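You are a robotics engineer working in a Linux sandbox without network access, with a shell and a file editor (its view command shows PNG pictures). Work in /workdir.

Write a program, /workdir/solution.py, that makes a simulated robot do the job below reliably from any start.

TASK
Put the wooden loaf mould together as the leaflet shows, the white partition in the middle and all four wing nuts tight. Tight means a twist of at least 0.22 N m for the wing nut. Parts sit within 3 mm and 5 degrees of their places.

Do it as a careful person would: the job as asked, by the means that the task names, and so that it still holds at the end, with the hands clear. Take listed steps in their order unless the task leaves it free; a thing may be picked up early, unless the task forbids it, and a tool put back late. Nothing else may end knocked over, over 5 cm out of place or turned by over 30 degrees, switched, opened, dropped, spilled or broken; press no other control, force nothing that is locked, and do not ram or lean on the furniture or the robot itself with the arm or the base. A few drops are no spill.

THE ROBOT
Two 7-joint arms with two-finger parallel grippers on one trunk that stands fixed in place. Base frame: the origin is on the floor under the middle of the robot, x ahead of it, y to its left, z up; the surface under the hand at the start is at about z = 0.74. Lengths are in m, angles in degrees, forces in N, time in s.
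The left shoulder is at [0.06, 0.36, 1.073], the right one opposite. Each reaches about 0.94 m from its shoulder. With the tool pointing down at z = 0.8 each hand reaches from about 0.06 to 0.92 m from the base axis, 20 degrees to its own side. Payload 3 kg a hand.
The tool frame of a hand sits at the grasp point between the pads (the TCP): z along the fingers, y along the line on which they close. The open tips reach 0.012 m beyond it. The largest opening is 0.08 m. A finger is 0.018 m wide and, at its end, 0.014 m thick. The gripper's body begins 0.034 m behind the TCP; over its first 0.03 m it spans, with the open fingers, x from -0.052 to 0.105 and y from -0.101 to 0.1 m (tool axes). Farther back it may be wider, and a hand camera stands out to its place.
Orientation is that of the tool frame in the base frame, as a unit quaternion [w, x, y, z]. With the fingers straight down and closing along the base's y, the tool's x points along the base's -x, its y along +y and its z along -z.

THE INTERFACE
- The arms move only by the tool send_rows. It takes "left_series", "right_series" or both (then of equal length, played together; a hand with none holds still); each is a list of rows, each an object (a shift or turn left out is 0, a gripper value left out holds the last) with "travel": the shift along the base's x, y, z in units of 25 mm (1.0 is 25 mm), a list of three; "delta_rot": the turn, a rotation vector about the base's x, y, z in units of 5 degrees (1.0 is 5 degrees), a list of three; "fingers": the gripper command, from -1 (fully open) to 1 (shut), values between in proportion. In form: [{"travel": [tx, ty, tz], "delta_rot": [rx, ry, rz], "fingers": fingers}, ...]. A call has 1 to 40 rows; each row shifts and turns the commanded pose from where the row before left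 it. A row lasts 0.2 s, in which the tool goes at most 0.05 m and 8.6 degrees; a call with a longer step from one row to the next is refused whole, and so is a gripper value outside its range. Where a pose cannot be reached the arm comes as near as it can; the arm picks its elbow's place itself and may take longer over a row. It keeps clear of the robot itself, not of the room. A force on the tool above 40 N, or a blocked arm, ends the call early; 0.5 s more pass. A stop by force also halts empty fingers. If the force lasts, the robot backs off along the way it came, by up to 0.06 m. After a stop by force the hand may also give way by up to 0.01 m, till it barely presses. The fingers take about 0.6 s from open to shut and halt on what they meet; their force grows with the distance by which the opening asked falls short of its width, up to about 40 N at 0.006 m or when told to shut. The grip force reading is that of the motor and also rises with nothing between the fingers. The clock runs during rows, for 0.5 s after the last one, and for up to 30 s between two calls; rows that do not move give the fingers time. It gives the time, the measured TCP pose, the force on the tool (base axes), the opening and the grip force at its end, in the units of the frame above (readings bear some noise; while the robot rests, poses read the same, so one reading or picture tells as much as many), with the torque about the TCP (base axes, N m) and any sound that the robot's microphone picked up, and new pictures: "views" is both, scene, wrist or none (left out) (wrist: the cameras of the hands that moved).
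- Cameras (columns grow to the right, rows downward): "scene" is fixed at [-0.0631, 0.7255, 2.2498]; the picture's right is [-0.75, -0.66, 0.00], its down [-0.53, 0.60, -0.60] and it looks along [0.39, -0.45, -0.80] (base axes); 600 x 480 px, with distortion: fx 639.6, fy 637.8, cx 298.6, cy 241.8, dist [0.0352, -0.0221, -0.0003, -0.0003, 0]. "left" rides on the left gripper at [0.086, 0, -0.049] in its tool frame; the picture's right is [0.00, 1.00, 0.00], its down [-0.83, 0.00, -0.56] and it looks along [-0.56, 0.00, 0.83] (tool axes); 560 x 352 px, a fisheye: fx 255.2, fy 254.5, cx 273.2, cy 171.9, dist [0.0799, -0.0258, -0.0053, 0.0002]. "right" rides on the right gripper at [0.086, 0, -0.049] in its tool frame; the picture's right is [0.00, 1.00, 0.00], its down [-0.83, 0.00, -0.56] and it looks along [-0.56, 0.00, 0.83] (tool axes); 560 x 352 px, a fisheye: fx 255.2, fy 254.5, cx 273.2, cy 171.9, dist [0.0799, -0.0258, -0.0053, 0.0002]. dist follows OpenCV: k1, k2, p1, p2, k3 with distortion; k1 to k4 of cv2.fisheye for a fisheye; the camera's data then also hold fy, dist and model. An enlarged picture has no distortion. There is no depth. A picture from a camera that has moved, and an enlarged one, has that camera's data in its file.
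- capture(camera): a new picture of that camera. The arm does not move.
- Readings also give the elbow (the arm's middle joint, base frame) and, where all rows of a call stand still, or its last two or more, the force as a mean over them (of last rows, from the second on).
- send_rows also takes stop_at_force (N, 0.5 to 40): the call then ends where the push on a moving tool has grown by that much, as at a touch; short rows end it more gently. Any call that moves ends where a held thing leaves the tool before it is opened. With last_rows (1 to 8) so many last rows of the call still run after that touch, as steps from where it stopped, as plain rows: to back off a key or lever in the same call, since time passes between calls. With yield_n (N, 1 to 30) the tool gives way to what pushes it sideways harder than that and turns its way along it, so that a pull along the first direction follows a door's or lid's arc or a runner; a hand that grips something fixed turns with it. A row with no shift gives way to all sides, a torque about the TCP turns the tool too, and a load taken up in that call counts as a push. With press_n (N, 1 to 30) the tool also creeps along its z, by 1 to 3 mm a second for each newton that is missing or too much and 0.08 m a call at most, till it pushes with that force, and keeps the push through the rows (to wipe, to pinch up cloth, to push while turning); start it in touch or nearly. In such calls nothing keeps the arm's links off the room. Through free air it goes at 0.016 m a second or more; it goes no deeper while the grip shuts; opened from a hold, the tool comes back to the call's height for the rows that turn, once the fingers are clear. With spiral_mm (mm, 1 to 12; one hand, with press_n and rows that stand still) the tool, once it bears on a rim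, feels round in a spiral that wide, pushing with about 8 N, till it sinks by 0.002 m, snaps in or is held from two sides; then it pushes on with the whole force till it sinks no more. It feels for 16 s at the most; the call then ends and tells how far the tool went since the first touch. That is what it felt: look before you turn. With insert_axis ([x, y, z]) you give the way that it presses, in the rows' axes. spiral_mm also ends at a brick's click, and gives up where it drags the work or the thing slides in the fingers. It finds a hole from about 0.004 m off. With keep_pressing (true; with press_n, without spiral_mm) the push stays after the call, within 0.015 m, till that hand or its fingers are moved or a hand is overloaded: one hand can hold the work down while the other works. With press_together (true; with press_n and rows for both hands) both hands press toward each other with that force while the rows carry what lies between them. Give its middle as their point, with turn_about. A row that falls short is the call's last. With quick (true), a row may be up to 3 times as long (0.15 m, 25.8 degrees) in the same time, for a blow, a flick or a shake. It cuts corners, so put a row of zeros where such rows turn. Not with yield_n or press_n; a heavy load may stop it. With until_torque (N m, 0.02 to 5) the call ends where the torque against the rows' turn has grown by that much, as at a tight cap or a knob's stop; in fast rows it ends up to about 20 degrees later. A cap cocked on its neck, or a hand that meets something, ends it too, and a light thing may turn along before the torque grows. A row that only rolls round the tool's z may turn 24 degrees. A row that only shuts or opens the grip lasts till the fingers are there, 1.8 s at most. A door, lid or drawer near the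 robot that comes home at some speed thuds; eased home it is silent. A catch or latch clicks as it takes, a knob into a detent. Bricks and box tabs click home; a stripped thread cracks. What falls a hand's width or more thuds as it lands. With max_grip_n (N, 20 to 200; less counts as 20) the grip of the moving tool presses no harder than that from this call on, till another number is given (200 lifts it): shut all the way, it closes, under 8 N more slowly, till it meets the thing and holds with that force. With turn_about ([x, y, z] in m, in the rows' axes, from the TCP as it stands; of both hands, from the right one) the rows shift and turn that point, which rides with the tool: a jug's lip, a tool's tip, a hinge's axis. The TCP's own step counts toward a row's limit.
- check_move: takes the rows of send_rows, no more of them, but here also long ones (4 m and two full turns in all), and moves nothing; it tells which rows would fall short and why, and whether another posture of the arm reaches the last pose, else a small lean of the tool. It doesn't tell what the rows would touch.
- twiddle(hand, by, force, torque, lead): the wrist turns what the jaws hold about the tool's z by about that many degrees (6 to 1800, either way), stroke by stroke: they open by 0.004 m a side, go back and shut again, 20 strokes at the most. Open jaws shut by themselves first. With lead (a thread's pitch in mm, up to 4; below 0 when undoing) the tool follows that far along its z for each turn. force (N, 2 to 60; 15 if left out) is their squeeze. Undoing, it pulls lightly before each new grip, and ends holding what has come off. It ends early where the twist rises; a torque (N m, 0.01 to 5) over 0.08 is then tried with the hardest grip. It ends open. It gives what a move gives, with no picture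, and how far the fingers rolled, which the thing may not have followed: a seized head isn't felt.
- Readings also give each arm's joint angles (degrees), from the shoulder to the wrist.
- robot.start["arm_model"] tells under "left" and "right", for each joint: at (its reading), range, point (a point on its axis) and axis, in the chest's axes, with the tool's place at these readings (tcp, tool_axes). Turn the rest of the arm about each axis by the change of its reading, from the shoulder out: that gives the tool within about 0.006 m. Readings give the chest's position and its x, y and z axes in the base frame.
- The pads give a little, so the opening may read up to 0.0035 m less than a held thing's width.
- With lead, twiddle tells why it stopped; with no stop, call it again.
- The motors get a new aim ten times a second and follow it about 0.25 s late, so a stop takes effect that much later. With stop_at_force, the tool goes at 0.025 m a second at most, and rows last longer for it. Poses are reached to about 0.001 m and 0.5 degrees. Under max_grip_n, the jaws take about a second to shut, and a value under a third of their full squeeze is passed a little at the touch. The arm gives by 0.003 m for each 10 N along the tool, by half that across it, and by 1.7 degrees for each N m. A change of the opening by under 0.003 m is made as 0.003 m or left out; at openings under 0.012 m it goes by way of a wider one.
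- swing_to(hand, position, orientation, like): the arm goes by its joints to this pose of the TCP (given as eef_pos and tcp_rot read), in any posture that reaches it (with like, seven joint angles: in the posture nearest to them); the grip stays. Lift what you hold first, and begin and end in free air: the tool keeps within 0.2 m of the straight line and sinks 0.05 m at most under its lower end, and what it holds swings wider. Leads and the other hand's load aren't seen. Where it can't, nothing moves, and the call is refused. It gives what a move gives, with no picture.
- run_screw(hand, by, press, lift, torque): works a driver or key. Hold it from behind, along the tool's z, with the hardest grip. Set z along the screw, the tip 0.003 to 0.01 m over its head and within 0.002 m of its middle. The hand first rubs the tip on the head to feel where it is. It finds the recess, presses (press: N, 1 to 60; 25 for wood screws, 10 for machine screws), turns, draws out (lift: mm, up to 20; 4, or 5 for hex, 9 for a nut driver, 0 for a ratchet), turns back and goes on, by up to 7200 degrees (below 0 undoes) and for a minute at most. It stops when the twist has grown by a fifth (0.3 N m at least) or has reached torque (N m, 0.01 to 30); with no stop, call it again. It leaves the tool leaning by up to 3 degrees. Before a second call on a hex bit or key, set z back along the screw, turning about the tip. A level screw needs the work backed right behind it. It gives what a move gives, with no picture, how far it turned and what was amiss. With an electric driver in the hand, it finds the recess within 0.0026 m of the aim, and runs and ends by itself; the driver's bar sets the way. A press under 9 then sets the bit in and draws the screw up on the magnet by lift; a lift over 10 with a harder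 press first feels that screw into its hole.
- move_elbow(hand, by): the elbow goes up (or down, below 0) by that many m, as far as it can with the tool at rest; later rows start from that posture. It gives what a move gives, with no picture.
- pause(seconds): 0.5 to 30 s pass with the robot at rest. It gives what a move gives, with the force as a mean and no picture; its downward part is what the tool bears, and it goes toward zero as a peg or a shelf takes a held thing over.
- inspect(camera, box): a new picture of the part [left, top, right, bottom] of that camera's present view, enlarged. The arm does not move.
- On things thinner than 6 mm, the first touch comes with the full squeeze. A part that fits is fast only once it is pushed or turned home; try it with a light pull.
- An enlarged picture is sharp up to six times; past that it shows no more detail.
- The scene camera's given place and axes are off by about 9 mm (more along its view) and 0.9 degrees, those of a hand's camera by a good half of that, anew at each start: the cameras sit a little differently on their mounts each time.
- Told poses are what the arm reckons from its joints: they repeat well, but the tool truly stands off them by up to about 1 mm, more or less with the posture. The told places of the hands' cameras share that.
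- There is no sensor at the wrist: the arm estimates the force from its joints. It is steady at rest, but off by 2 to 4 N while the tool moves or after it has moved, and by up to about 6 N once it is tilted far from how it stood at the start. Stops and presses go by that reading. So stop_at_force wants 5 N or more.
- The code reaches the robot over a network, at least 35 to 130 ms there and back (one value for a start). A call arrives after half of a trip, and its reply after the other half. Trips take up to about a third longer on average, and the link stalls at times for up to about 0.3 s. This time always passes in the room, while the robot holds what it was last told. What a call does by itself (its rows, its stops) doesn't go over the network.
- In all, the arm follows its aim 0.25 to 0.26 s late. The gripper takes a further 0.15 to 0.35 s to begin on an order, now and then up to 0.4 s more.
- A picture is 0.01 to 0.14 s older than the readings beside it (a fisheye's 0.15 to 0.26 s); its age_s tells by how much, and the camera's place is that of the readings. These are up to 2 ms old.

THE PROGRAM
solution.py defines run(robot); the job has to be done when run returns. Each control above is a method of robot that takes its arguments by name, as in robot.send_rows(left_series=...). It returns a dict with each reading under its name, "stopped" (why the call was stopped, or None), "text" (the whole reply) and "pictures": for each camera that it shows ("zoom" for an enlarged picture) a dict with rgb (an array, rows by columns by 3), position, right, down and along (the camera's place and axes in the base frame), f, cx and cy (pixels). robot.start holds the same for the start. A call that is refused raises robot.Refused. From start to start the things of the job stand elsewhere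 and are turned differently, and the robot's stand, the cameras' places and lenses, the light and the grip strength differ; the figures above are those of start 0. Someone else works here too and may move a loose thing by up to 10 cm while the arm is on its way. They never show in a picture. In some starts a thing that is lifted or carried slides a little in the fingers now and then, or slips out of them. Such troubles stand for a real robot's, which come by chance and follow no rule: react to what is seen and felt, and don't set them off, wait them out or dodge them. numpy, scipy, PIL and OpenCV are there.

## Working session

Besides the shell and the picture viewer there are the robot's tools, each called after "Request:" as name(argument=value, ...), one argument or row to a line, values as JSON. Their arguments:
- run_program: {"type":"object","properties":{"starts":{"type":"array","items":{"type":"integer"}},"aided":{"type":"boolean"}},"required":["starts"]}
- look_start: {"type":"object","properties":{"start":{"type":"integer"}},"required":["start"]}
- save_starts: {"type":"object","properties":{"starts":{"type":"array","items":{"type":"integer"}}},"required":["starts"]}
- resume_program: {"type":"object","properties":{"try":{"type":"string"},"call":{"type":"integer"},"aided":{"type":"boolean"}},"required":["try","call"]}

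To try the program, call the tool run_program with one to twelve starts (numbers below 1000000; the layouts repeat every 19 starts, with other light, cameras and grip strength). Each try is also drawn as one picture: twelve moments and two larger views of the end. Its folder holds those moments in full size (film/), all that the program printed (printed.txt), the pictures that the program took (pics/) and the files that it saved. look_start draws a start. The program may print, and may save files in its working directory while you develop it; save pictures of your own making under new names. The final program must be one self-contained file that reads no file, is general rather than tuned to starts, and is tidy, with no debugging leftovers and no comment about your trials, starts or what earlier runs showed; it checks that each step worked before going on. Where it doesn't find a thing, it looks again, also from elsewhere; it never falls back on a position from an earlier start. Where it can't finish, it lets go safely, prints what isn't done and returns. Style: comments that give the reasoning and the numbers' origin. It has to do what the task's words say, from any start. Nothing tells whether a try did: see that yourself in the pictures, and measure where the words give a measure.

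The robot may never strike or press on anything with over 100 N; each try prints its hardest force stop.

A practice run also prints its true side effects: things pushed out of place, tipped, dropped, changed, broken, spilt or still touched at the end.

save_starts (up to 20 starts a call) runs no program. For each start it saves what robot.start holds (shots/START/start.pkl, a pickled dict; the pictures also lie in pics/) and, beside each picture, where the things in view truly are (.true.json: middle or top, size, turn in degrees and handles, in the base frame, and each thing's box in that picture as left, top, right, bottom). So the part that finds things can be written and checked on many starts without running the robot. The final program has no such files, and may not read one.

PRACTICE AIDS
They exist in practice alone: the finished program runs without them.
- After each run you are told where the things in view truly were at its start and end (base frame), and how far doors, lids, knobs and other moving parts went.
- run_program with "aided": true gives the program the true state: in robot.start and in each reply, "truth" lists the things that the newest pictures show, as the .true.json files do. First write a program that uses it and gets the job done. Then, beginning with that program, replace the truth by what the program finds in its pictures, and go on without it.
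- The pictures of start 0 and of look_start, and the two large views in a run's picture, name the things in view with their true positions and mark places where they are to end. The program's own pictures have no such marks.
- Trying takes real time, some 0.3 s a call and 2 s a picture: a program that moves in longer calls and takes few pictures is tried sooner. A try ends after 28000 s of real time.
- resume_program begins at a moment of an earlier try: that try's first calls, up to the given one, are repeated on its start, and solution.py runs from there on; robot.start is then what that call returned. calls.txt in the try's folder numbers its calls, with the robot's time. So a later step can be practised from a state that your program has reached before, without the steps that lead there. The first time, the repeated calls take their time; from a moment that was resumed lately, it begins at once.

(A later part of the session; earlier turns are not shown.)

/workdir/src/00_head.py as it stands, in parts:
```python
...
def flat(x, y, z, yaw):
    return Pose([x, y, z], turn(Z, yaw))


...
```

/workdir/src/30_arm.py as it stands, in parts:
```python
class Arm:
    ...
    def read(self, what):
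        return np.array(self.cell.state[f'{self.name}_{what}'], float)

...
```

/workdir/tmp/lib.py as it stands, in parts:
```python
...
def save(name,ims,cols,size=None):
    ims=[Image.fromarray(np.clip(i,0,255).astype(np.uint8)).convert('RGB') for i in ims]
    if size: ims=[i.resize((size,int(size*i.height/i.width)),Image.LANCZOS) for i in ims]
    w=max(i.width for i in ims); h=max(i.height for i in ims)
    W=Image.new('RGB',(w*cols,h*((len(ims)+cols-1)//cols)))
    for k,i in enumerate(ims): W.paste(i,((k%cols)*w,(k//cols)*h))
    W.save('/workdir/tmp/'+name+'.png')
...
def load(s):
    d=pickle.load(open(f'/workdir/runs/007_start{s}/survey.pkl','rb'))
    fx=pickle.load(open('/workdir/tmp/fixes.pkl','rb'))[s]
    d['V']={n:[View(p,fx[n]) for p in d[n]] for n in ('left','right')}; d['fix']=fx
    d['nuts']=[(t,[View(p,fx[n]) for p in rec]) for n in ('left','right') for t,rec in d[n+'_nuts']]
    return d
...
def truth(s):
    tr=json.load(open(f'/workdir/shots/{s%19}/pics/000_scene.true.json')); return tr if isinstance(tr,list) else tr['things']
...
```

```bash
cd /workdir; cat src/00_head.py src/10_cam.py src/12_fit.py src/13_parts.py
```

```text
import cv2
import numpy as np
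from scipy.optimize import least_squares
from scipy.spatial.transform import Rotation as Rot

cv2.setNumThreads(1)
X, Y, Z = np.eye(3)
DOWN = np.diag([-1.0, 1.0, -1.0])       # fingers straight down, closing along the base's y
CAMERA = np.array([0.086, 0.0, -0.049])  # the hand camera's place in the tool frame
CAMERA_LEAN = 34.2                      # it looks this far off the tool's z, toward the fingers


class Trouble(Exception):
    """A step did not work."""


def turn(axis, degrees):
    return Rot.from_rotvec(np.radians(degrees) * unit(np.asarray(axis, float))).as_matrix()


def unit(v):
    return v / (np.linalg.norm(v, axis=-1, keepdims=True) + 1e-12)


def rotvec(R):
    """A rotation as a vector in degrees."""
    return np.degrees(Rot.from_matrix(R).as_rotvec())


def angle(a, b):
    return np.degrees(np.arccos(np.clip(unit(a) @ unit(b), -1, 1)))


def heading(v):
    return np.degrees(np.arctan2(v[1], v[0]))


class Pose:
    """A frame: its origin p and its axes, the columns of R."""
    def __init__(self, p=(0, 0, 0), R=np.eye(3)):
        self.p, self.R = np.array(p, float), np.array(R, float)

    def __matmul__(self, other):
        return Pose(self.p + self.R @ other.p, self.R @ other.R)

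    def __call__(self, points):
        return np.asarray(points) @ self.R.T + self.p

    def inv(self):
        return Pose(-self.R.T @ self.p, self.R.T)

    def moved(self, shift):
        return Pose(self.p + shift, self.R)

    def turned(self, axis, degrees):
        return Pose(self.p, turn(axis, degrees) @ self.R)

    def toward(self, other, share):
        step = Rot.from_rotvec(np.radians(rotvec(other.R @ self.R.T)) * share).as_matrix()
        return Pose(self.p + share * (other.p - self.p), step @ self.R)

    def gap(self, other):
        """Distance (m) and angle (degrees) to another pose."""
        return np.linalg.norm(other.p - self.p), np.linalg.norm(rotvec(other.R @ self.R.T))


def flat(x, y, z, yaw):
    return Pose([x, y, z], turn(Z, yaw))


def hand_axes(yaw, lean=0.0):
    """Fingers down, turned by yaw, then leaning so that the camera looks more steeply down."""
    return turn(Z, yaw) @ turn(Y, lean) @ DOWN


MOUNT = turn(Y, -CAMERA_LEAN) @ np.array([Y, -X, Z]).T  # the camera's axes in the tool frame


class View:
    """One picture with its camera's pose, corrected by the mount's measured error."""
    def __init__(self, pic, fix=np.zeros(6), tcp=None, opening=None):
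        self.pic, self.opening, self.tool = pic, opening, None
        self.rgb = np.ascontiguousarray(pic['rgb'])
        self.h, self.w = self.rgb.shape[:2]
        self.f = np.array([pic['f'], pic.get('fy', pic['f'])], float)
        self.c = np.array([pic['cx'], pic['cy']]) - 0.5  # told from the picture's corner, not its first pixel
        self.model = pic.get('model')
        self.k = np.array(pic.get('dist', np.zeros(5)), float)
        u, _, vt = np.linalg.svd(np.array([pic['right'], pic['down'], pic['along']], float).T)
        self.told = np.array(pic['position'], float), u @ vt
        if tcp is not None:
            # The told place and the told TCP differ by up to 1 mm; moves go by the TCP, so it rules.
            self.tool = Pose(tcp, u @ vt @ MOUNT.T)
            self.told = self.tool(CAMERA), u @ vt
        self.blurred = {}
        self.correct(fix)

    def correct(self, fix):
        p, R = self.told
        self.p, self.R = p + R @ fix[:3], R @ Rot.from_rotvec(fix[3:]).as_matrix()
        return self

    def pixel(self, v):
        """Pixels of points given in the camera's own axes."""
        x, y, z = v[..., 0], v[..., 1], v[..., 2]
        k = self.k
        if self.model == 'fisheye':
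            r = np.hypot(x, y) + 1e-12
            t = np.arctan2(r, z)
            t2 = np.minimum(t, 1.3) ** 2
            s = t * (1 + t2 * (k[0] + t2 * (k[1] + t2 * (k[2] + t2 * k[3])))) / r
        else:
            s = 1 / np.maximum(z, 1e-4)
            if self.model == 'radial':
                r2 = np.minimum((x * x + y * y) * s * s, 1.0)
                s = s * (1 + r2 * (k[0] + r2 * k[1]))
        return np.stack([x * s * self.f[0] + self.c[0], y * s * self.f[1] + self.c[1]], -1)

    def project(self, X):
        return self.pixel((np.asarray(X) - self.p) @ self.R)

    def bearing(self, uv):
        """Unit rays of pixels in the camera's own axes."""
        m = (np.asarray(uv, float) - self.c) / self.f
        r = np.linalg.norm(m, axis=-1, keepdims=True) + 1e-12
        k = self.k
        if self.model == 'fisheye':
            t = r.copy()
            for _ in range(8):
                t2 = np.minimum(t, 1.3) ** 2
                t = r / (1 + t2 * (k[0] + t2 * (k[1] + t2 * (k[2] + t2 * k[3]))))
        else:
            t = r.copy()
            if self.model == 'radial':
                for _ in range(5):
                    t = r / (1 + t * t * (k[0] + t * t * k[1]))
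            t = np.arctan(t)
        return np.concatenate([m / r * np.sin(t), np.cos(t)], -1)

    def ray(self, uv):
        return self.bearing(uv) @ self.R.T

    def on_plane(self, uv, z):
        d = self.ray(uv)
        return self.p + d * ((z - self.p[2]) / d[..., 2:])

    def inside(self, points):
        """Which points lie in the picture, within the lens circle and short of the hand's body."""
        v = (points - self.p) @ self.R
        uv = self.pixel(v)
        ok = (uv > 3).all(-1) & (uv < [self.w - 4, self.h - 4]).all(-1)
        return ok & (unit(v)[..., 2] > 0.47) & (v[..., 1] < 0.72 * v[..., 2])

    def tones(self, blur):
        """Log colours, in which an edge is as strong in shade as in light; blur in px."""
        blur = 0.8 * 2 ** int(np.clip(np.round(np.log2(blur / 0.8)), 0, 3))
        if blur not in self.blurred:
            self.blurred[blur] = cv2.GaussianBlur(np.log(self.rgb + np.float32(20)), (0, 0), blur)
        return self.blurred[blur], blur


def sample(image, uv):
    """An image's values at these pixels, of any array shape."""
    grid = uv.reshape(-1, uv.shape[-2], 2).astype(np.float32)
    values = cv2.remap(image, grid, None, cv2.INTER_LINEAR, borderMode=cv2.BORDER_REPLICATE)
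    return values.reshape(uv.shape[:-1] + image.shape[2:])


class Shape:
    """A thing as the edges that it shows and the convex solids that hide them."""
    def __init__(self, spacing):
        self.spacing, self.cones, self.solids = spacing, [], []
        self.marks = np.zeros((0, 4, 3))  # point, tangent and the normals of the two faces that meet

    def edge(self, a, b, face, other=None, spacing=None):
        a, b = np.array(a, float), np.array(b, float)
        n = max(1, int(round(np.linalg.norm(b - a) / (spacing or self.spacing))))
        rest = [unit(b - a), face, face if other is None else other]
        self.marks = np.r_[self.marks, [[a + (b - a) * (i + 0.5) / n, *rest] for i in range(n)]]

    def ring(self, centre, radius, face, rim=False, n=16):
        """A level circle: a hole's mouth, or with rim a round body's edge."""
        for a in np.arange(n) * 2 * np.pi / n:
            out = np.array([np.cos(a), np.sin(a), 0])
            self.marks = np.r_[self.marks, [[centre + radius * out, np.cross(Z, out), face, out if rim else face]]]

    def solid(self, normals, points):
        normals = unit(np.array(normals, float))
        self.solids.append((normals, (normals * points).sum(1)))

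    def block(self, low, high):
        self.solid([X, Y, Z, -X, -Y, -Z], np.array([high] * 3 + [low] * 3, float))

    def box(self, low, high, skip=()):
        """A box with its twelve edges, less those between the pairs of faces in skip."""
        ends = np.array([low, high], float)
        for i, j, k in ((0, 1, 2), (1, 2, 0), (2, 0, 1)):
            for u in (0, 1):
                for v in (0, 1):
                    if {'-+'[u] + 'xyz'[j], '-+'[v] + 'xyz'[k]} not in skip:
                        line = ends.copy()
                        line[:, j], line[:, k] = ends[u, j], ends[v, k]
                        self.edge(*line, np.eye(3)[j] * (2 * u - 1), np.eye(3)[k] * (2 * v - 1))
        self.block(low, high)

    def hides(self, points, eye, margin):
        """Which points the solids, grown by margin, hide from the eye (all in the shape's frame)."""
        hidden = np.zeros(len(points), bool)
        for normals, offsets in self.solids:
            out, rate = points @ normals.T - offsets - margin, (eye - points) @ normals.T
            at = -out / np.where(np.abs(rate) < 1e-9, 1e-9, rate)
            enter = np.where(rate <= -1e-9, at, 0).max(1, initial=0)
            hidden |= enter < np.where(rate > -1e-9, at, 1).min(1, initial=1)
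        return hidden

    def seen_from(self, eye):
        """Points and tangents of the edges that show from there, outlines of round parts included."""
        points, tangents, face, other = self.marks.transpose(1, 0, 2)
        sight = unit(eye - points)
        keep = ((face * sight).sum(1) > 0.03) | ((other * sight).sum(1) > 0.03)
        points, tangents = [points[keep]], [tangents[keep]]
        for foot, r0, height, r1, n in self.cones:
            d = eye - foot
            cosine = (r0 + (r1 - r0) * d[2] / height) / (np.hypot(d[0], d[1]) + 1e-9)
            if abs(cosine) < 0.95:
                for side in (-1, 1):
                    a = np.arctan2(d[1], d[0]) + side * np.arccos(cosine)
                    out = np.array([np.cos(a), np.sin(a), 0])
                    run = (r1 - r0) * out + height * Z
                    points.append(foot + r0 * out + np.outer((np.arange(n) + 0.5) / n, run))
                    tangents.append(np.tile(unit(run), (n, 1)))
        points, tangents = np.concatenate(points), np.concatenate(tangents)
        keep = ~self.hides(points, eye, -0.0002) & (np.abs((tangents * unit(eye - points)).sum(1)) < 0.96)
        return points[keep], tangents[keep]


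def finger_shape(opening):
    """Both fingers in the tool frame: the pad, the slanting shank, the root."""
    shape = Shape(0.002)
    for s in (-1, 1):
        for x, y0, y1, z0, z1 in ((0.009, 0, 0.014, -0.007, 0.0124), (0.009, 0.007, 0.02, -0.016, -0.007),
                                  (0.011, 0.011, 0.027, -0.04, -0.016)):
            ys = s * (opening / 2 + np.array([y0, y1]))
            shape.block([-x, ys.min(), z0], [x, ys.max(), z1])
    return shape


def in_the_open(view, points, others=(), fingers=True):
    """Which points the view shows, past the fingers and the other (shape, pose) pairs."""
    ok = view.inside(points)
    screens = list(others) + ([(finger_shape(view.opening), view.tool)] if fingers and view.tool else [])
    for shape, pose in screens:
        back = pose.inv()
        ok &= ~shape.hides(back(points), back(view.p), 0.0006)
    return ok


def find_edges(view, points, tangents, reach):
    """Look across each expected edge, reach (m) either way, for a step in colour.

    Gives the found pixel, the edge's normal there, metres per pixel and the step's strength (0 to 1).
    """
    uv = view.project(points)
    along = unit(view.project(points + 1e-4 * tangents) - uv)
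    across = along[:, ::-1] * [1, -1]
    scale = np.linalg.norm(points - view.p, axis=1) / view.f[0]
    step = np.maximum(reach / scale / 8, 0.3)
    tones, blur = view.tones(np.median(step) * 0.9)
    offsets = np.arange(-10, 11)[:, None, None] * step[:, None, None, None] * across[:, None, None]
    spread = np.array([-1.5, 0, 1.5])[:, None] * blur * along[:, None, None]
    profile = sample(tones, uv[:, None, None] + offsets + spread).mean(2)
    rise = np.linalg.norm(profile[:, 2:] - profile[:, :-2], axis=2) / (2 * step[:, None]) * blur
    low, mid, high = rise[:, :-2], rise[:, 1:-1], rise[:, 2:]
    strength = mid ** 2 / (mid ** 2 + 0.04 ** 2) * ((mid >= low) & (mid > high))  # grain gives about 0.01
    k = (strength * mid ** 0.25 * np.exp(-(np.arange(-8, 9) / 8) ** 2)).argmax(1)
    low, mid, high, strength = (a[np.arange(len(k)), k] for a in (low, mid, high, strength))
    peak = (k - 8 + np.clip((low - high) / (2 * (low - 2 * mid + high) - 1e-9), -0.5, 0.5)) * step
    return uv + peak[:, None] * across, across, scale, strength


def edge_sightings(shape, pose, views, reach, others=(), fingers=True):
    sightings = []
    for view in views:
        points, tangents = shape.seen_from(pose.inv()(view.p))
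        keep = in_the_open(view, pose(points), others, fingers)
        if keep.sum() > 3:
            found = find_edges(view, pose(points[keep]), tangents[keep] @ pose.R.T, reach)
            sightings.append((view, points[keep], *found))
    return sightings


def edge_misses(sightings, pose):
    """How far (m) each expected edge lies off the found one."""
    return np.concatenate([((view.project(pose(points)) - uv) * across).sum(1) * scale
                           for view, points, uv, across, scale, _ in sightings])


def nudged(pose, change):
    return Pose(pose.p + change[:3], cv2.Rodrigues(np.array(change[3:], float))[0] @ pose.R)


def fit(shape, pose, views, reaches, slack, others=(), fingers=True):
    """Draw the shape's edges onto those in the views, looking less far each round.

    slack: how far the pose may well be off, in m along and degrees about the base's axes.
    Gives the pose, the share of its edges that were found in place, and their number.
    """
    slack = np.r_[slack[:3], np.radians(slack[3:])] + 1e-7
    prior = pose
    for reach in reaches:
        sightings = edge_sightings(shape, pose, views, reach, others, fingers)
        if not sightings:
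            return pose, 0.0, 0
        scale, strength = (np.concatenate([s[i] for s in sightings]) for i in (4, 5))
        noise = np.maximum(0.3 * reach, 0.6 * scale)
        miss = edge_misses(sightings, pose)
        J = np.array([edge_misses(sightings, nudged(pose, e * 1e-5)) - miss for e in np.eye(6)]).T / 1e-5
        off = np.r_[pose.p - prior.p, np.radians(rotvec(pose.R @ prior.R.T))]
        change = np.zeros(6)
        for _ in range(4):
            # Neighbouring points on an edge share their errors, so each counts as a third.
            weight = strength / (1 + ((miss + J @ change) / noise) ** 2) ** 2 / noise ** 2 / 3
            change = -np.linalg.solve(J.T @ (J * weight[:, None]) + np.diag(slack ** -2.0),
                                      J.T @ (weight * miss) + off / slack ** 2)
        pose = nudged(pose, change)
    agree = strength * np.exp(-((miss + J @ change) / (1.5 * noise)) ** 2)
    return pose, float(agree.mean()), len(agree)




# The parts, as measured in enlarged pictures (m). Each frame lies in the middle of the part's foot.
TABLE, BOARD, BASE_TOP, STUD_TOP = 0.74, 0.746, 0.754, 0.832
HEIGHT, SIDE_HALF, WALL_HALF = 0.066, np.array([0.135, 0.012]), np.array([0.045, 0.005])
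STUD_X, STUD_Y, GROOVE_X = 0.118, 0.052, 0.096
STUDS = np.array([[x * STUD_X, y * STUD_Y, STUD_TOP - TABLE] for y in (-1, 1) for x in (-1, 1)])


def base_shape(board=True, foot=BASE_TOP):
    """The base's board and its studs, from the height foot on."""
    shape = Shape(0.008)
    if board:
        shape.box([-0.145, -0.07, 0], [0.145, 0.07, BASE_TOP - TABLE])
    for x, y, z in STUDS:
        length = STUD_TOP - foot - 0.002
        shape.cones.append((np.array([x, y, foot - TABLE + 0.001]), 0.003, length, 0.003, 4 + int(length / 0.012)))
        shape.ring([x, y, z], 0.0021, Z, n=8)
    return shape


def side_shape():
    """A side; its grooves are in its +y face."""
    shape = Shape(0.008)
    (x, y), top, half, floor = SIDE_HALF, HEIGHT, 0.0055, SIDE_HALF[1] - 0.006
    shape.edge([-x, -y, top], [x, -y, top], Z, -Y)
    shape.block([-x, -y, 0], [x, floor, top])
    ends = [-x] + [g + s * half for g in (-GROOVE_X, 0, GROOVE_X) for s in (-1, 1)] + [x]
    for a, b in zip(ends[::2], ends[1::2]):
        shape.edge([a, y, top], [b, y, top], Z, Y)
        shape.block([a, 0, 0], [b, y, top])
    for a, b in zip(ends[1::2], ends[2::2]):
        shape.edge([a, floor, top], [b, floor, top], Z, Y, 0.004)
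        for at, face in ((a, X), (b, -X)):
            shape.edge([at, floor, top], [at, y, top], Z, face, 0.003)
            shape.edge([at, y, 0.014], [at, y, top], Y, face, 0.016)
    for s in (-1, 1):
        shape.edge([s * x, -y, top], [s * x, y, top], Z, s * X, 0.004)
        shape.ring([s * STUD_X, 0, top - 0.0001], 0.0038, Z, n=12)
        for t in (-1, 1):
            shape.edge([s * x, t * y, 0], [s * x, t * y, top], s * X, t * Y)
    return shape


def wall_shape():
    """An end wall or the partition, with its length along x."""
    shape = Shape(0.005)
    shape.box([*-WALL_HALF, 0], [*WALL_HALF, HEIGHT], [{'-z', s} for s in ('-x', '+x', '-y', '+y')])
    return shape


WING = np.array([[6.9, 2.8], [10.9, 4.4], [17.2, 11.2], [17.6, 16.4], [14.5, 19.2], [9.7, 17.5], [5.8, 11.6]]) / 1000
BOSS = (0.0075, 0.0112, 0.006)  # radius at the foot, height, radius at the top
NUT_MIDDLE = 0.010 * Z


def nut_shape(wing=WING, boss=BOSS, half=0.0017):
    """A wing nut: z from its seat to its wings, x along them. The wings' outline is radius, height."""
    shape = Shape(0.0016)
    r0, height, r1 = boss
    shape.ring(0 * Z, r0, -Z, rim=True, n=24)
    shape.ring(0 * Z, 0.0043, -Z, n=12)
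    shape.ring(height * Z, r1, Z, rim=True, n=20)
    shape.ring(height * Z, 0.0033, Z, n=8)
    shape.cones.append((0 * Z, r0, height, r1, 7))
    round_ = [turn(Z, a) for a in range(0, 360, 30)]
    shape.solid([Z, -Z] + [R @ [height, 0, r0 - r1] for R in round_],
                [height * Z, 0 * Z] + [R @ [0.97 * r0, 0, 0] for R in round_])
    for s in (-1, 1):
        corners = np.array([[s * r, 0, z] for r, z in wing])
        rims = unit(np.cross(np.diff(corners, axis=0), -s * Y))
        for face in (Y, -Y):
            for a, b, rim in zip(corners, np.roll(corners, -1, 0), [*rims, face]):
                shape.edge(a + half * face, b + half * face, face, rim)
        shape.solid([*rims, Y, -Y, -s * X], [*corners[:-1], half * Y, -half * Y, s * 0.005 * X])
    return shape


BASE, SIDE, WALL, NUT = base_shape(), side_shape(), wall_shape(), nut_shape()
```

```bash
cd /workdir; cat src/15_cal.py src/16_nutfind.py src/20_kin.py src/30_arm.py tmp/devlog.py tmp/lib.py tmp/mk.sh
```

```text
def feature_pairs(views):
    """Features matched between views: both views' numbers and both rays."""
    sift = cv2.SIFT_create(contrastThreshold=0.015, enable_precise_upscale=True)
    found = []
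    for view in views:
        keys, looks = sift.detectAndCompute(cv2.cvtColor(view.rgb, cv2.COLOR_RGB2GRAY), None)
        found.append((view.bearing(np.array([k.pt for k in keys])), looks))
    pairs = []
    for i, (rays_i, looks_i) in enumerate(found):
        for j, (rays_j, looks_j) in enumerate(found[:i]):
            for best, second in cv2.BFMatcher().knnMatch(looks_i, looks_j, k=2):
                a, b = rays_i[best.queryIdx], rays_j[best.trainIdx]
                if best.distance < 0.78 * second.distance and a @ b < 0.9999:  # else it rides with the hand
                    pairs.append([i, j, *a, *b])
    pairs = np.array(pairs)
    return pairs[:, 0].astype(int), pairs[:, 1].astype(int), pairs[:, 2:5], pairs[:, 5:8]


def cross_rays(views, pairs):
    """For each pair of rays: the angle by which they miss, their meeting point and its least range."""
    i, j, a, b = pairs
    places, axes = np.array([v.p for v in views]), np.array([v.R for v in views])
    a, b = np.einsum('nij,nj->ni', axes[i], a), np.einsum('nij,nj->ni', axes[j], b)
    base, normal = places[j] - places[i], np.cross(a, b)
    square = (normal ** 2).sum(1) + 1e-12
    range_a, range_b = [(np.cross(base, ray) * normal).sum(1) / square for ray in (b, a)]
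    miss = (base * normal).sum(1) / np.sqrt(square) / np.hypot(range_a, range_b)
    return miss, places[i] + a * range_a[:, None], np.minimum(range_a, range_b)


def pad_shape(opening):
    """Where each black pad borders on its white finger, and its far edge; in the tool frame."""
    shape = Shape(0.001)
    for s in (-1, 1):
        for a, b in (((9.0, 9.43, 8.5), (9.0, 9.43, -6.33)), ((9.0, 8.03, -6.33), (-7.68, 8.03, -6.33)),
                     ((-7.68, 2, -6.33), (-7.68, 7, -6.33))):
            shape.edge(*((np.array(end) / 1000 + opening / 2 * Y) * [1, s, 1] for end in (a, b)), X)
    return shape


def pad_shift(pads, views):
    """The shift (tool axes, within 6 mm) at which the pads' edges part black from white best."""
    points, tangents = pads.marks[:, 0], pads.marks[:, 1]
    outward = np.where(np.abs(tangents[:, 1:2]) > 0.9, -X, np.sign(points[:, 1:2]) * Y) * 0.0006
    shifts = np.mgrid[-6:6.1:0.6, -6:6.1:0.6, -6:6.1:0.6].reshape(3, -1).T / 1000
    contrast = 0
    for view in views:
        seen = view.inside(view.tool(points))
        white, black = (sample(view.tones(1.6)[0][..., 1], view.project(view.tool(
            (points + s * outward)[seen] + shifts[:, None]))) for s in (1, -1))
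        contrast = contrast + np.minimum(white - black, 0.6).sum(1)
    return shifts[contrast.argmax()]


def calibrate(views, pad_views):
    """The mount's error (shift, turn; camera axes), and the points that the views have in common.

    Matched rays have to meet, which tells the turn well; the pads, 0.1 m off, then tell the shift.
    """
    pairs = feature_pairs(views)
    miss, points, near = cross_rays([v.correct(np.zeros(6)) for v in views], pairs)
    keep = (np.abs(miss) < 0.06) & (near > 0.12) & (near < 0.9) & (points[:, 2] < 1.03)
    pairs = [part[keep] for part in pairs]
    tool, pads, sightings = pad_views[0].tool, pad_shape(pad_views[0].opening), []

    def misses(fix):
        for view in views + pad_views:
            view.correct(fix)
        return np.r_[cross_rays(views, pairs)[0], 8 * edge_misses(sightings, tool) if sightings else []]

    fix = np.zeros(6)
    for scale, reach in ((0.015, 0), (0.004, 0), (0.001, 0), (0.003, 0.001), (0.001, 0.0004)):
        if reach and not sightings:
            fix[:3] -= MOUNT.T @ pad_shift(pads, pad_views)
            misses(fix)
        if reach:
            sightings = edge_sightings(pads, tool, pad_views, reach, fingers=False)
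        fix = least_squares(misses, fix, loss='cauchy', f_scale=scale, x_scale=[1e-3] * 3 + [3e-3] * 3).x
        misses(fix)
    miss, points, _ = cross_rays(views, pairs)
    if (np.abs(miss) < 0.002).sum() < 60 or not sightings or np.median(np.abs(edge_misses(sightings, tool))) > 0.0002:
        raise Trouble('the hand camera could not be calibrated')
    return fix, points[np.abs(miss) < 0.002]


def edge_layers(view, plane, half, cell, fine=3):
    """Edges of the picture laid onto a plane (x, y within half of its origin), in 12 layers by direction.

    Each cell tells the strongest such edge within about one cell of it, from 0 to 1.
    """
    xs, ys = ((np.arange((2 * n + 1) * fine) - (2 * n + 1) * fine // 2) * cell / fine for n in half)
    points = plane(np.stack([*np.meshgrid(xs, ys), np.zeros((len(ys), len(xs)))], -1))
    coarse = cell / fine * view.f[0] / np.linalg.norm(plane.p - view.p)  # px of the picture a step
    tones = cv2.GaussianBlur(sample(view.tones(0.6 * coarse)[0], view.project(points)), (0, 0), 0.7)
    gx, gy = (cv2.Sobel(tones, cv2.CV_32F, *d, scale=max(1, 0.7 / coarse) / 8) for d in ((1, 0), (0, 1)))
    c, s = (gx * gx - gy * gy).sum(2), (2 * gx * gy).sum(2)
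    power = np.hypot(c, s) + 1e-9
    strength = power / (power + 0.035 ** 2)
    layers = []
    for a in np.arange(12) * np.pi / 6:
        layer = strength * np.maximum((c * np.float32(np.cos(a)) + s * np.float32(np.sin(a))) / power, 0) ** 4
        layer = cv2.blur(cv2.dilate(layer, np.ones((fine, fine))), (fine, fine))
        layers.append(layer[fine // 2::fine, fine // 2::fine])
    return np.array(layers)


def layer_of(tangents):
    """The layer that holds edges with these tangents (x, y)."""
    return np.round(np.arctan2(tangents[..., 0], -tangents[..., 1]) * 12 / np.pi).astype(int) % 12


def facing(point, eye):
    """A frame at the point with its z toward the eye."""
    z = unit(eye - point)
    x = unit(np.cross(Y if abs(z[1]) < 0.9 else X, z))
    return Pose(point, np.array([x, np.cross(z, x), z]).T)


class NutLooks:
    """How a nut looks from all sides, to find its pose without a guess at how it lies."""
    def __init__(self):
        k = np.arange(400) + 0.5  # evenly over the sphere, 10 degrees apart
        z, a = 1 - k / 200, k * np.pi * (1 + 5 ** 0.5)
        self.sides = np.stack([np.sqrt(1 - z * z) * np.cos(a), np.sqrt(1 - z * z) * np.sin(a), z], 1)
        looks = [np.array(NUT.seen_from(NUT_MIDDLE + 0.2 * side)) for side in self.sides]
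        looks = np.array([look[:, np.linspace(0, look.shape[1] - 1, 56).astype(int)] for look in looks])
        self.points, self.tangents = looks[:, 0] - NUT_MIDDLE, looks[:, 1]
        # A half turn about its axis changes nothing, so half of the sides may face up.
        self.turns = np.array([turn(Z, yaw) @ facing(0 * Z, side).R.T for side in self.sides if side[1] > 0
                               for yaw in range(0, 360, 12)])

    def search(self, views, guess, reach=0.008, heights=(0.746, 0.757)):
        """The best poses of a nut whose middle is within reach of the guess, each with its score."""
        n, m = int(reach / 0.001) + 4, 23
        grid = np.mgrid[-reach:reach + 1e-6:0.001, -reach:reach + 1e-6:0.001, heights[0]:heights[1] + 1e-6:0.0025]
        places = grid.reshape(3, -1).T + [guess[0], guess[1], 0]
        total = np.zeros((len(self.turns), len(places)), np.float32)
        for view in views:
            plane = facing(places.mean(0), view.p)
            layers = edge_layers(view, plane, (n + m, n + m), 0.001)
            layers = (255 * np.clip(layers - 0.5 * layers.mean(0), 0, 1)).astype(np.uint8)  # clutter counts less
            windows = np.lib.stride_tricks.sliding_window_view(layers, (2 * n + 1, 2 * n + 1), (1, 2)).copy()
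            R = plane.R.T @ self.turns
            side = (R[:, 2] @ self.sides.T).argmax(1)
            at = np.round(self.points[side] @ R.transpose(0, 2, 1) / 0.001).astype(int) + m
            layer = layer_of(self.tangents[side] @ R.transpose(0, 2, 1))
            scores = np.zeros((len(R), 2 * n + 1, 2 * n + 1), np.uint16)
            for i in range(at.shape[1]):
                scores += windows[layer[:, i], at[:, i, 1], at[:, i, 0]]
            shift = np.clip(np.round(plane.inv()(places) / 0.001).astype(int) + n, 0, 2 * n)
            total += scores[:, shift[:, 1], shift[:, 0]]
        best, where = total.max(1) / (255 * 56 * len(views)), total.argmax(1)
        found = []
        for i in np.argsort(-best)[:150]:
            R = self.turns[i]
            if all(angle(R[:, 2], p.R[:, 2]) > 18 or abs(R[:, 0] @ p.R[:, 0]) < 0.95 for p, _ in found):
                found.append((Pose(places[where[i]] - R @ NUT_MIDDLE, R), best[i]))
        return found[:6]
class Chain:
    """An arm's kinematics from robot.start['arm_model'], in the base frame."""
    REST = np.radians([0, -10, 0, 130, 0, 58, 0])  # elbow up, as the arms start

    def __init__(self, model, chest):
        self.at = np.radians(model['at'])
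        self.low, self.high = np.radians(model['range']).T
        self.point = np.array(model['point']) + chest
        self.axis = unit(np.array(model['axis']))
        self.K = np.array([np.cross(np.eye(3), a) for a in self.axis])
        self.KK = self.K @ self.K
        u, _, vt = np.linalg.svd(np.array(model['tool_axes']).T)
        self.tool = Pose(np.array(model['tcp']) + chest, u @ vt)

    def fk(self, q):
        """The tool's pose, and each joint's point and axis."""
        d = (q - self.at)[:, None, None]
        turns = np.eye(3) + np.sin(d) * self.K + (1 - np.cos(d)) * self.KK
        R, t = np.eye(3), np.zeros(3)
        points, axes = np.empty((7, 3)), np.empty((7, 3))
        for i in range(7):
            points[i], axes[i] = R @ self.point[i] + t, R @ self.axis[i]
            R = R @ turns[i]
            t = points[i] - R @ self.point[i]
        return Pose(t, R) @ self.tool, points, axes

    def ik(self, q, goal, rest=None, steps=40):
        """Joints near q for this pose, with the elbow drawn toward rest if given; or None."""
        q = np.array(q, float)
        for i in range(steps):
            tool, points, axes = self.fk(q)
            e = np.concatenate([goal.p - tool.p, 0.3 * cv2.Rodrigues(goal.R @ tool.R.T)[0].ravel()])
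            J = np.concatenate([np.cross(axes, tool.p - points).T, 0.3 * axes.T])
            inv = J.T @ np.linalg.inv(J @ J.T + 2e-4 * np.eye(6))
            dq = inv @ e
            if rest is not None and i < steps - 15:
                pull = 0.3 * (rest - q) * [1, 1, 1, 1, 1, 1, 0]
                dq += pull - inv @ (J @ pull)
            elif np.abs(e).max() < 2e-4:
                return q
            q = np.clip(q + dq / max(1, np.abs(dq).max() / 0.4), self.low, self.high)
        return None

    def margin(self, q):
        """Degrees to the nearest joint stop."""
        return np.degrees(np.minimum(q - self.low, self.high - q).min())

    def postures(self, goal, rest=REST):
        """Elbow-up postures that reach the pose, one for each way round of the last joint."""
        found = []
        for roll in (-45, -150, 60):
            q = self.ik(np.r_[rest[:6], np.radians(roll)], goal, rest)
            if q is not None and all(np.abs(q - other).max() > 0.5 for other in found):
                found.append(q)
        return sorted(found, key=lambda q: np.linalg.norm((q - rest)[:6]))


class Arm:
    """One arm with its gripper and camera."""
    def __init__(self, cell, name):
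        self.cell, self.robot, self.name = cell, cell.robot, name
        start = self.robot.start
        self.chain = Chain(start['arm_model'][name], np.array(start['chest position']))
        self.sign = 1 if name == 'left' else -1
        self.fix = np.zeros(6)
        self.aim = self.pose

    def read(self, what):
        return np.array(self.cell.state[f'{self.name}_{what}'], float)

    @property
    def pose(self):
        w, x, y, z = self.read('tcp_rot')
        return Pose(self.read('eef_pos'), Rot.from_quat([x, y, z, w]).as_matrix())

    @property
    def q(self):
        return np.radians(self.read('joint angles'))

    @property
    def opening(self):
        return float(self.read('opening'))

    def row(self, shift=(0, 0, 0), spin=(0, 0, 0), opening=None):
        row = {'travel': [float(v) / 0.025 for v in shift], 'delta_rot': [float(v) / 5 for v in spin]}
        if opening is not None:
            row['fingers'] = float(np.clip(1 - opening / 0.04, -1, 1))
        return row

    def send(self, rows, **options):
        """Play the rows; returns why they were cut short, or None."""
        for i in range(0, len(rows), 40):
            reply = self.robot.send_rows(**{self.name + '_series': rows[i:i + 40]}, **options)
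            self.cell.state = reply
            if reply['stopped']:
                self.aim = self.pose
                return reply['stopped']
            for row in rows[i:i + 40]:
                spin = Rot.from_rotvec(np.radians(row['delta_rot']) * 5).as_matrix()
                self.aim = Pose(self.aim.p + np.array(row['travel']) * 0.025, spin @ self.aim.R)
        return None

    def line(self, *goals, step=0.03, spin=8.0, opening=None, still=0, **options):
        """Straight moves through these poses, at most step (m) and spin (degrees) a row."""
        rows, here = [], self.aim
        for goal in goals:
            way, swing = here.gap(goal)
            n = int(max(1, np.ceil(way / step - 1e-6), np.ceil(swing / spin - 1e-6)))
            rows += [self.row((goal.p - here.p) / n, rotvec(goal.R @ here.R.T) / n, opening)] * n
            here = goal
        return self.send(rows + [self.row()] * still, **options)

    def fingers(self, opening, still=1, **options):
        return self.send([self.row(opening=opening)] + [self.row()] * still, **options)

    def swing(self, goal, q):
        x, y, z, w = Rot.from_matrix(goal.R).as_quat().tolist()
        reply = self.robot.swing_to(hand=self.name, position=goal.p.tolist(), orientation=[w, x, y, z],
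                                    like=np.degrees(q).tolist())
        self.cell.state = reply
        self.aim = self.pose if reply['stopped'] else goal
        return reply['stopped']

    def look(self, settle=0.8):
        """A picture; the pause lets the arm come to rest and the picture catch up with it."""
        if settle:
            self.cell.state = self.robot.pause(seconds=settle)
        return self.view(self.robot.capture(camera=self.name)['pictures'][self.name])

    def view(self, pic):
        return View(pic, self.fix, self.pose.p, self.opening)

    def eye(self):
        """Where the camera looks from now, without taking a picture."""
        right, down, along = (self.pose.R @ MOUNT).T
        return self.view(dict(self.robot.start['pictures'][self.name], right=right, down=down, along=along))

    def zoom(self, points, least=58):
        """An enlarged picture round these points; least (px) keeps within the sharp six times."""
        eye = self.eye()
        uv = eye.project(np.reshape(points, (-1, 3)))
        half = min(max(np.ptp(uv, axis=0).max() / 2, least / 2), eye.h / 2 - 1)
        mid = np.clip((uv.min(0) + uv.max(0)) / 2, half, np.array([eye.w, eye.h]) - half)
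        box = [int(v) for v in (*(mid - half), *(mid + half))]
        return self.view(self.robot.inspect(camera=self.name, box=box)['pictures']['zoom'])


def camera_at(place, yaw, lean):
    """The tool pose that puts the hand camera at this place."""
    axes = hand_axes(yaw, lean)
    return Pose(np.array(place) - axes @ CAMERA, axes)


import pickle, time, traceback
_LOG=open('log.txt','w'); _T0=time.time()
def log(*a):
    _LOG.write(' '.join((np.array2string(np.round(x,4),separator=',',suppress_small=True) if isinstance(x,np.ndarray) else ('%.4g'%x if isinstance(x,float) else str(x))) for x in a)+'\n'); _LOG.flush()
def dump(name,obj): pickle.dump(obj,open(name+'.pkl','wb'))
class Cell0:
    def __init__(s,robot):
        s.robot=robot; s.state=robot.start
        s.arms={n:Arm(s,n) for n in ('left','right')}
def pk(v): return (v.pic,v.tool.p,v.opening)
def T(robot,name,k=0):
    t=[t for t in robot.start['truth'] if t['name'].startswith(name)][k]; return flat(*t['centre'],t['yaw'])
def go(a,g):
    qs=a.chain.postures(g); return a.swing(g,qs[0])
SURVEY0=[((0.42,0.36,1.17),0,15),((0.62,0.36,1.16),0,38),((0.60,0.47,1.17),-75,5),((0.66,0.25,1.2),-165,20),((0.58,0.08,1.18),70,25),((0.42,0.06,1.15),0,5),((0.58,0.2,1.08),-100,35)]
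def survey0(a):
    V=[]
    for (x,y,z),yaw,lean in SURVEY0:
        go(a,camera_at([x,y*a.sign,z],yaw*a.sign,lean)); V.append(a.look())
    F=[a.zoom(a.pose(np.array([[x,sg*(0.04+y),z] for x in (-.014,.014) for y in (-.008,.02) for z in (-0.016,.018)]))) for sg in (-1,1)]
    a.fix,P=calibrate(V,F); log(a.name,a.fix,len(P)); return V
def cube(p,r): return p+r*np.array([[i,j,k] for i in (-1,1) for j in (-1,1) for k in (-1,1)])
def st(a,tag,s=None): log(tag,'t=%.1f'%a.cell.state['t'],a.pose.p,'F',a.read('contact_force').round(1),'T',a.read('ft_torque').round(3),'op %.4f'%a.opening,'q7 %.0f'%np.degrees(a.q[6]),s)
def roll(a,deg,step=24,**o):
    n=int(np.ceil(abs(deg)/step)); return a.send([a.row(spin=-a.aim.R[:,2]*deg/n)]*n,**o)
def go7(a,g,q7):
    "hover at g's place with joint 7 near q7"
    qs=a.chain.postures(g); q=qs[0].copy(); q[6]=np.radians(q7); t=a.chain.fk(q)[0]; return a.swing(t,q)
import glob,pickle,time,sys
from PIL import Image
for f in sorted(glob.glob('/workdir/src/[0-9]*.py')): exec(compile(open(f).read(),f,'exec'))
def log(*a): print(*[(np.array2string(np.round(x,4),separator=',',suppress_small=True) if isinstance(x,np.ndarray) else ('%.4g'%x if isinstance(x,float) else x)) for x in a])
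def save(name,ims,cols,size=None):
    ims=[Image.fromarray(np.clip(i,0,255).astype(np.uint8)).convert('RGB') for i in ims]
    if size: ims=[i.resize((size,int(size*i.height/i.width)),Image.LANCZOS) for i in ims]
    w=max(i.width for i in ims); h=max(i.height for i in ims)
    W=Image.new('RGB',(w*cols,h*((len(ims)+cols-1)//cols)))
    for k,i in enumerate(ims): W.paste(i,((k%cols)*w,(k//cols)*h))
    W.save('/workdir/tmp/'+name+'.png')
def rect(view,pose,hx,hy,res):
    xs=np.arange(-hx,hx,res)+res/2; ys=np.arange(-hy,hy,res)+res/2
    G=np.stack([*np.meshgrid(xs,-ys),np.zeros((len(ys),len(xs)))],-1)
    uv=view.project(pose(G)).astype(np.float32)
    return cv2.remap(view.rgb,uv[...,0],uv[...,1],cv2.INTER_CUBIC)
STARTS=[0,2,5,6,8,9,10,11,12,14,18]
def load(s):
    d=pickle.load(open(f'/workdir/runs/007_start{s}/survey.pkl','rb'))
    fx=pickle.load(open('/workdir/tmp/fixes.pkl','rb'))[s]
    d['V']={n:[View(p,fx[n]) for p in d[n]] for n in ('left','right')}; d['fix']=fx
    d['nuts']=[(t,[View(p,fx[n]) for p in rec]) for n in ('left','right') for t,rec in d[n+'_nuts']]
    return d
def uv_(r,fix=np.zeros(6)): return View(r[0],fix,r[1],r[2])
def draw(view,shape,pose,k=1,others=(),fingers=True,img=None,col=(0,255,0)):
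    if img is None: img=cv2.resize(view.rgb,None,fx=k,fy=k,interpolation=cv2.INTER_CUBIC)
    P,Tn=shape.seen_from(pose.inv()(view.p)); P=pose(P); P=P[in_the_open(view,P,others,fingers)]
    for u in view.project(P): cv2.circle(img,(int(((u[0]+.5)*k-.5)*16),int(((u[1]+.5)*k-.5)*16)),20,col,-1,cv2.LINE_AA,4)
    return img
import json
def truth(s):
    tr=json.load(open(f'/workdir/shots/{s%19}/pics/000_scene.true.json')); return tr if isinstance(tr,list) else tr['things']
def start(s): return pickle.load(open(f'/workdir/shots/{s}/start.pkl','rb'))
def chains(s):
    st=start(s); return {n:Chain(st['arm_model'][n],np.array(st['chest position'])) for n in ('left','right')}
#!/bin/bash
cd /workdir; cat src/[0-9]*.py tmp/devlog.py $1 > solution.py; python3 -m py_compile solution.py
```

View /workdir/runs/012_start0/film.png

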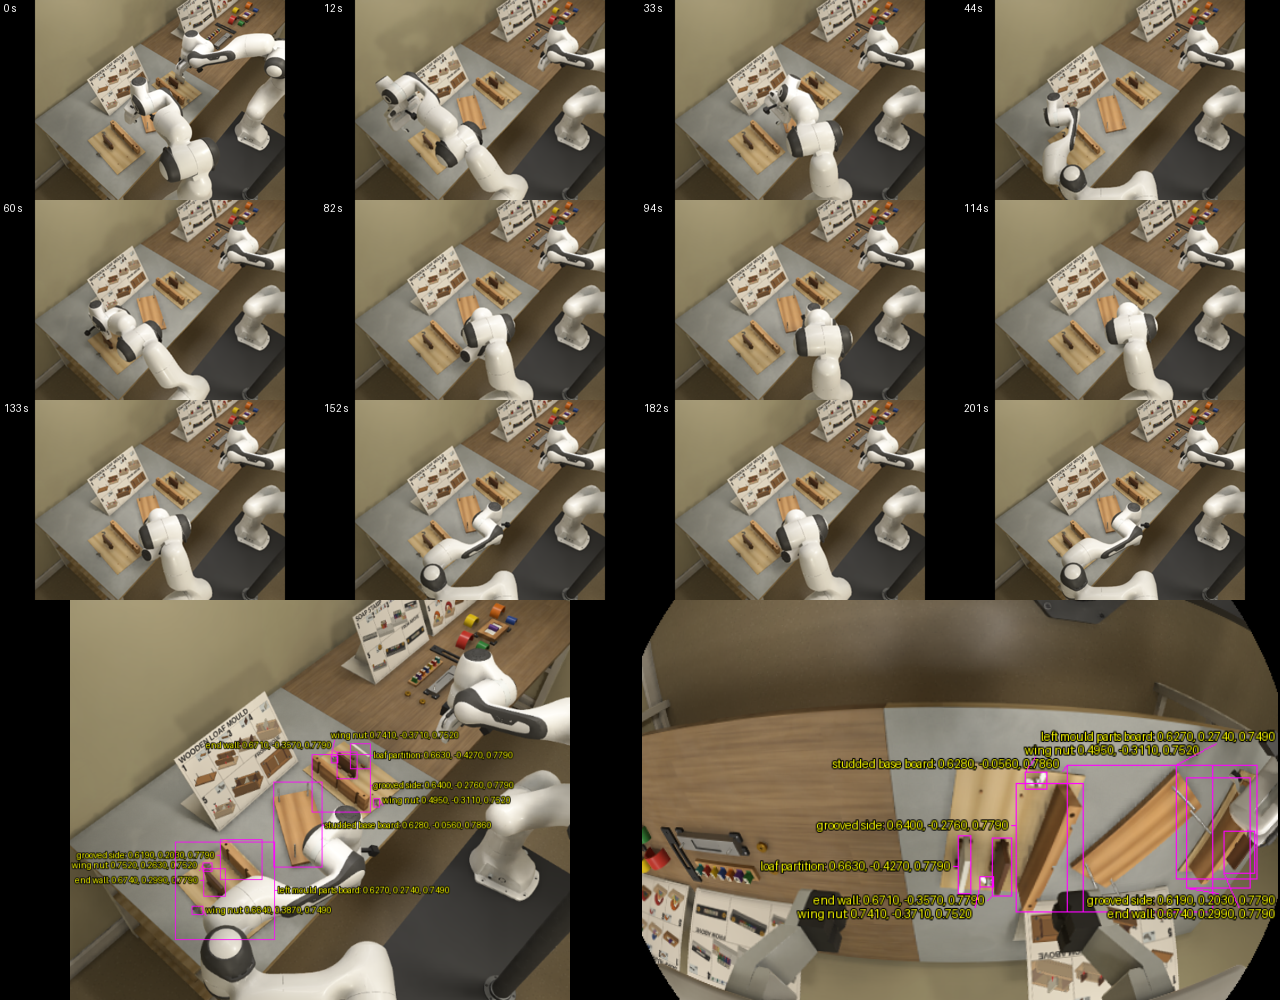

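```bash
cd /workdir; cat > tmp/t24.py <<'E'
exec(open('/workdir/tmp/lib.py').read())
for s in range(19):
    tr=truth(s)
    print(s,[ (t['name'][:8],np.round(t['centre'][:2],3).tolist(),t['size'][:2],t['yaw']) for t in tr if 'table' in t['name'] or 'bench' in t['name']], sorted(set(t['name'] for t in tr)) if s==0 else '')
E
python3 tmp/t24.py; ls runs/012_start0/film; cat runs/012_start0/calls.txt | sed -n 20,50p | cut -c1-200
```

```text
0 [] ['end wall', 'grooved side', 'left mould parts board', 'loaf partition', 'right mould parts board', 'studded base board', 'wing nut']
1 [] 
2 [] 
3 [] 
4 [] 
5 [] 
6 [] 
7 [] 
8 [] 
9 [] 
10 [] 
11 [] 
12 [] 
13 [] 
14 [] 
15 [] 
16 [] 
17 [] 
18 [] 
00_0s.png
01_12s.png
02_33s.png
03_44s.png
04_60s.png
05_82s.png
06_94s.png
07_114s.png
08_133s.png
09_152s.png
10_182s.png
11_201s.png
20 30.2 s capture
21 32.9 s swing_to
22 34.3 s pause
23 34.4 s capture
24 34.5 s inspect
25 34.6 s inspect
26 38.6 s swing_to
27 40.0 s pause
28 40.0 s inspect
29 43.0 s send_rows
30 44.4 s pause
31 44.5 s inspect
32 45.3 s send_rows
33 46.6 s pause
34 46.7 s inspect
35 49.0 s send_rows
36 52.5 s swing_to
37 53.9 s send_rows
38 55.7 s send_rows
39 57.2 s send_rows
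40 60.4 s send_rows
41 61.5 s send_rows
42 62.9 s pause
43 63.0 s inspect
44 64.4 s send_rows
45 68.3 s swing_to
46 69.7 s send_rows
47 71.0 s pause
48 71.1 s inspect
49 75.8 s send_rows
50 77.2 s pause
```

```bash
cd /workdir; cat > tmp/t25.py <<'E'
exec(open('/workdir/tmp/lib.py').read())
import matplotlib
E
python3 tmp/t25.py 2>&1 | tail -1
cat > tmp/t25.py <<'E'
exec(open('/workdir/tmp/lib.py').read())
ims=[]
for s in range(19):
    img=np.full((260,400,3),255,np.uint8)
    def px(p): return (int((0.6-p[1])*333),int((0.95-p[0])*333))
    for t in sorted(truth(s),key=lambda t:-t['size'][0]*t['size'][1]):
        P=flat(*t['centre'],t['yaw']); h=np.array(t['size'][:2])/2
        c=P([[x*h[0],y*h[1],0] for x,y in ((1,1),(1,-1),(-1,-1),(-1,1))])
        col={'wing':(255,0,0),'groo':(200,120,0),'end ':(60,30,0),'loaf':(0,0,255),'stud':(0,160,0)}.get(t['name'][:4],(150,150,150))
        cv2.polylines(img,[np.array([px(p) for p in c])],True,col,1)
    for sg in (-1,1): cv2.circle(img,px([0.06,0.36*sg]),int(0.8*333),(220,200,255),1)
    cv2.putText(img,str(s),(5,20),0,0.7,(0,0,0),2); cv2.rectangle(img,(0,0),(399,259),(0,0,0))
    ims.append(img)
save('a',ims,4)
print([t for t in truth(0) if 'stud' in t['name'] or 'board' in t['name']])
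d=load(0); print(d.keys(),[len(d['V'][n]) for n in d['V']]); print([v.p.round(2).tolist() for v in d['V']['left']])
E
python3 tmp/t25.py
```

```text
ModuleNotFoundError: No module named 'matplotlib'
[{'name': 'studded base board', 'centre': [0.628, -0.056, 0.786], 'size': [0.29, 0.14, 0.092], 'yaw': -35.0, 'tilt': 0, 'foot_top_z': [0.74, 0.832], 'box': [254, 268, 293, 320]}, {'name': 'right mould parts board', 'centre': [0.632, -0.348, 0.749], 'size': [0.22, 0.31, 0.018], 'yaw': -96.0, 'tilt': 0, 'foot_top_z': [0.74, 0.758], 'box': [279, 169, 400, 262]}, {'name': 'left mould parts board', 'centre': [0.627, 0.274, 0.749], 'size': [0.22, 0.31, 0.018], 'yaw': -97.0, 'tilt': 0, 'foot_top_z': [0.74, 0.758], 'box': [126, 290, 265, 420]}]
dict_keys(['left', 'left_nuts', 'right', 'right_nuts', 'truth', 'V', 'fix', 'nuts']) [6, 6]
[[0.42, 0.35, 1.17], [0.62, 0.35, 1.15], [0.6, 0.46, 1.17], [0.65, 0.25, 1.2], [0.58, 0.08, 1.18], [0.42, 0.05, 1.15]]
```

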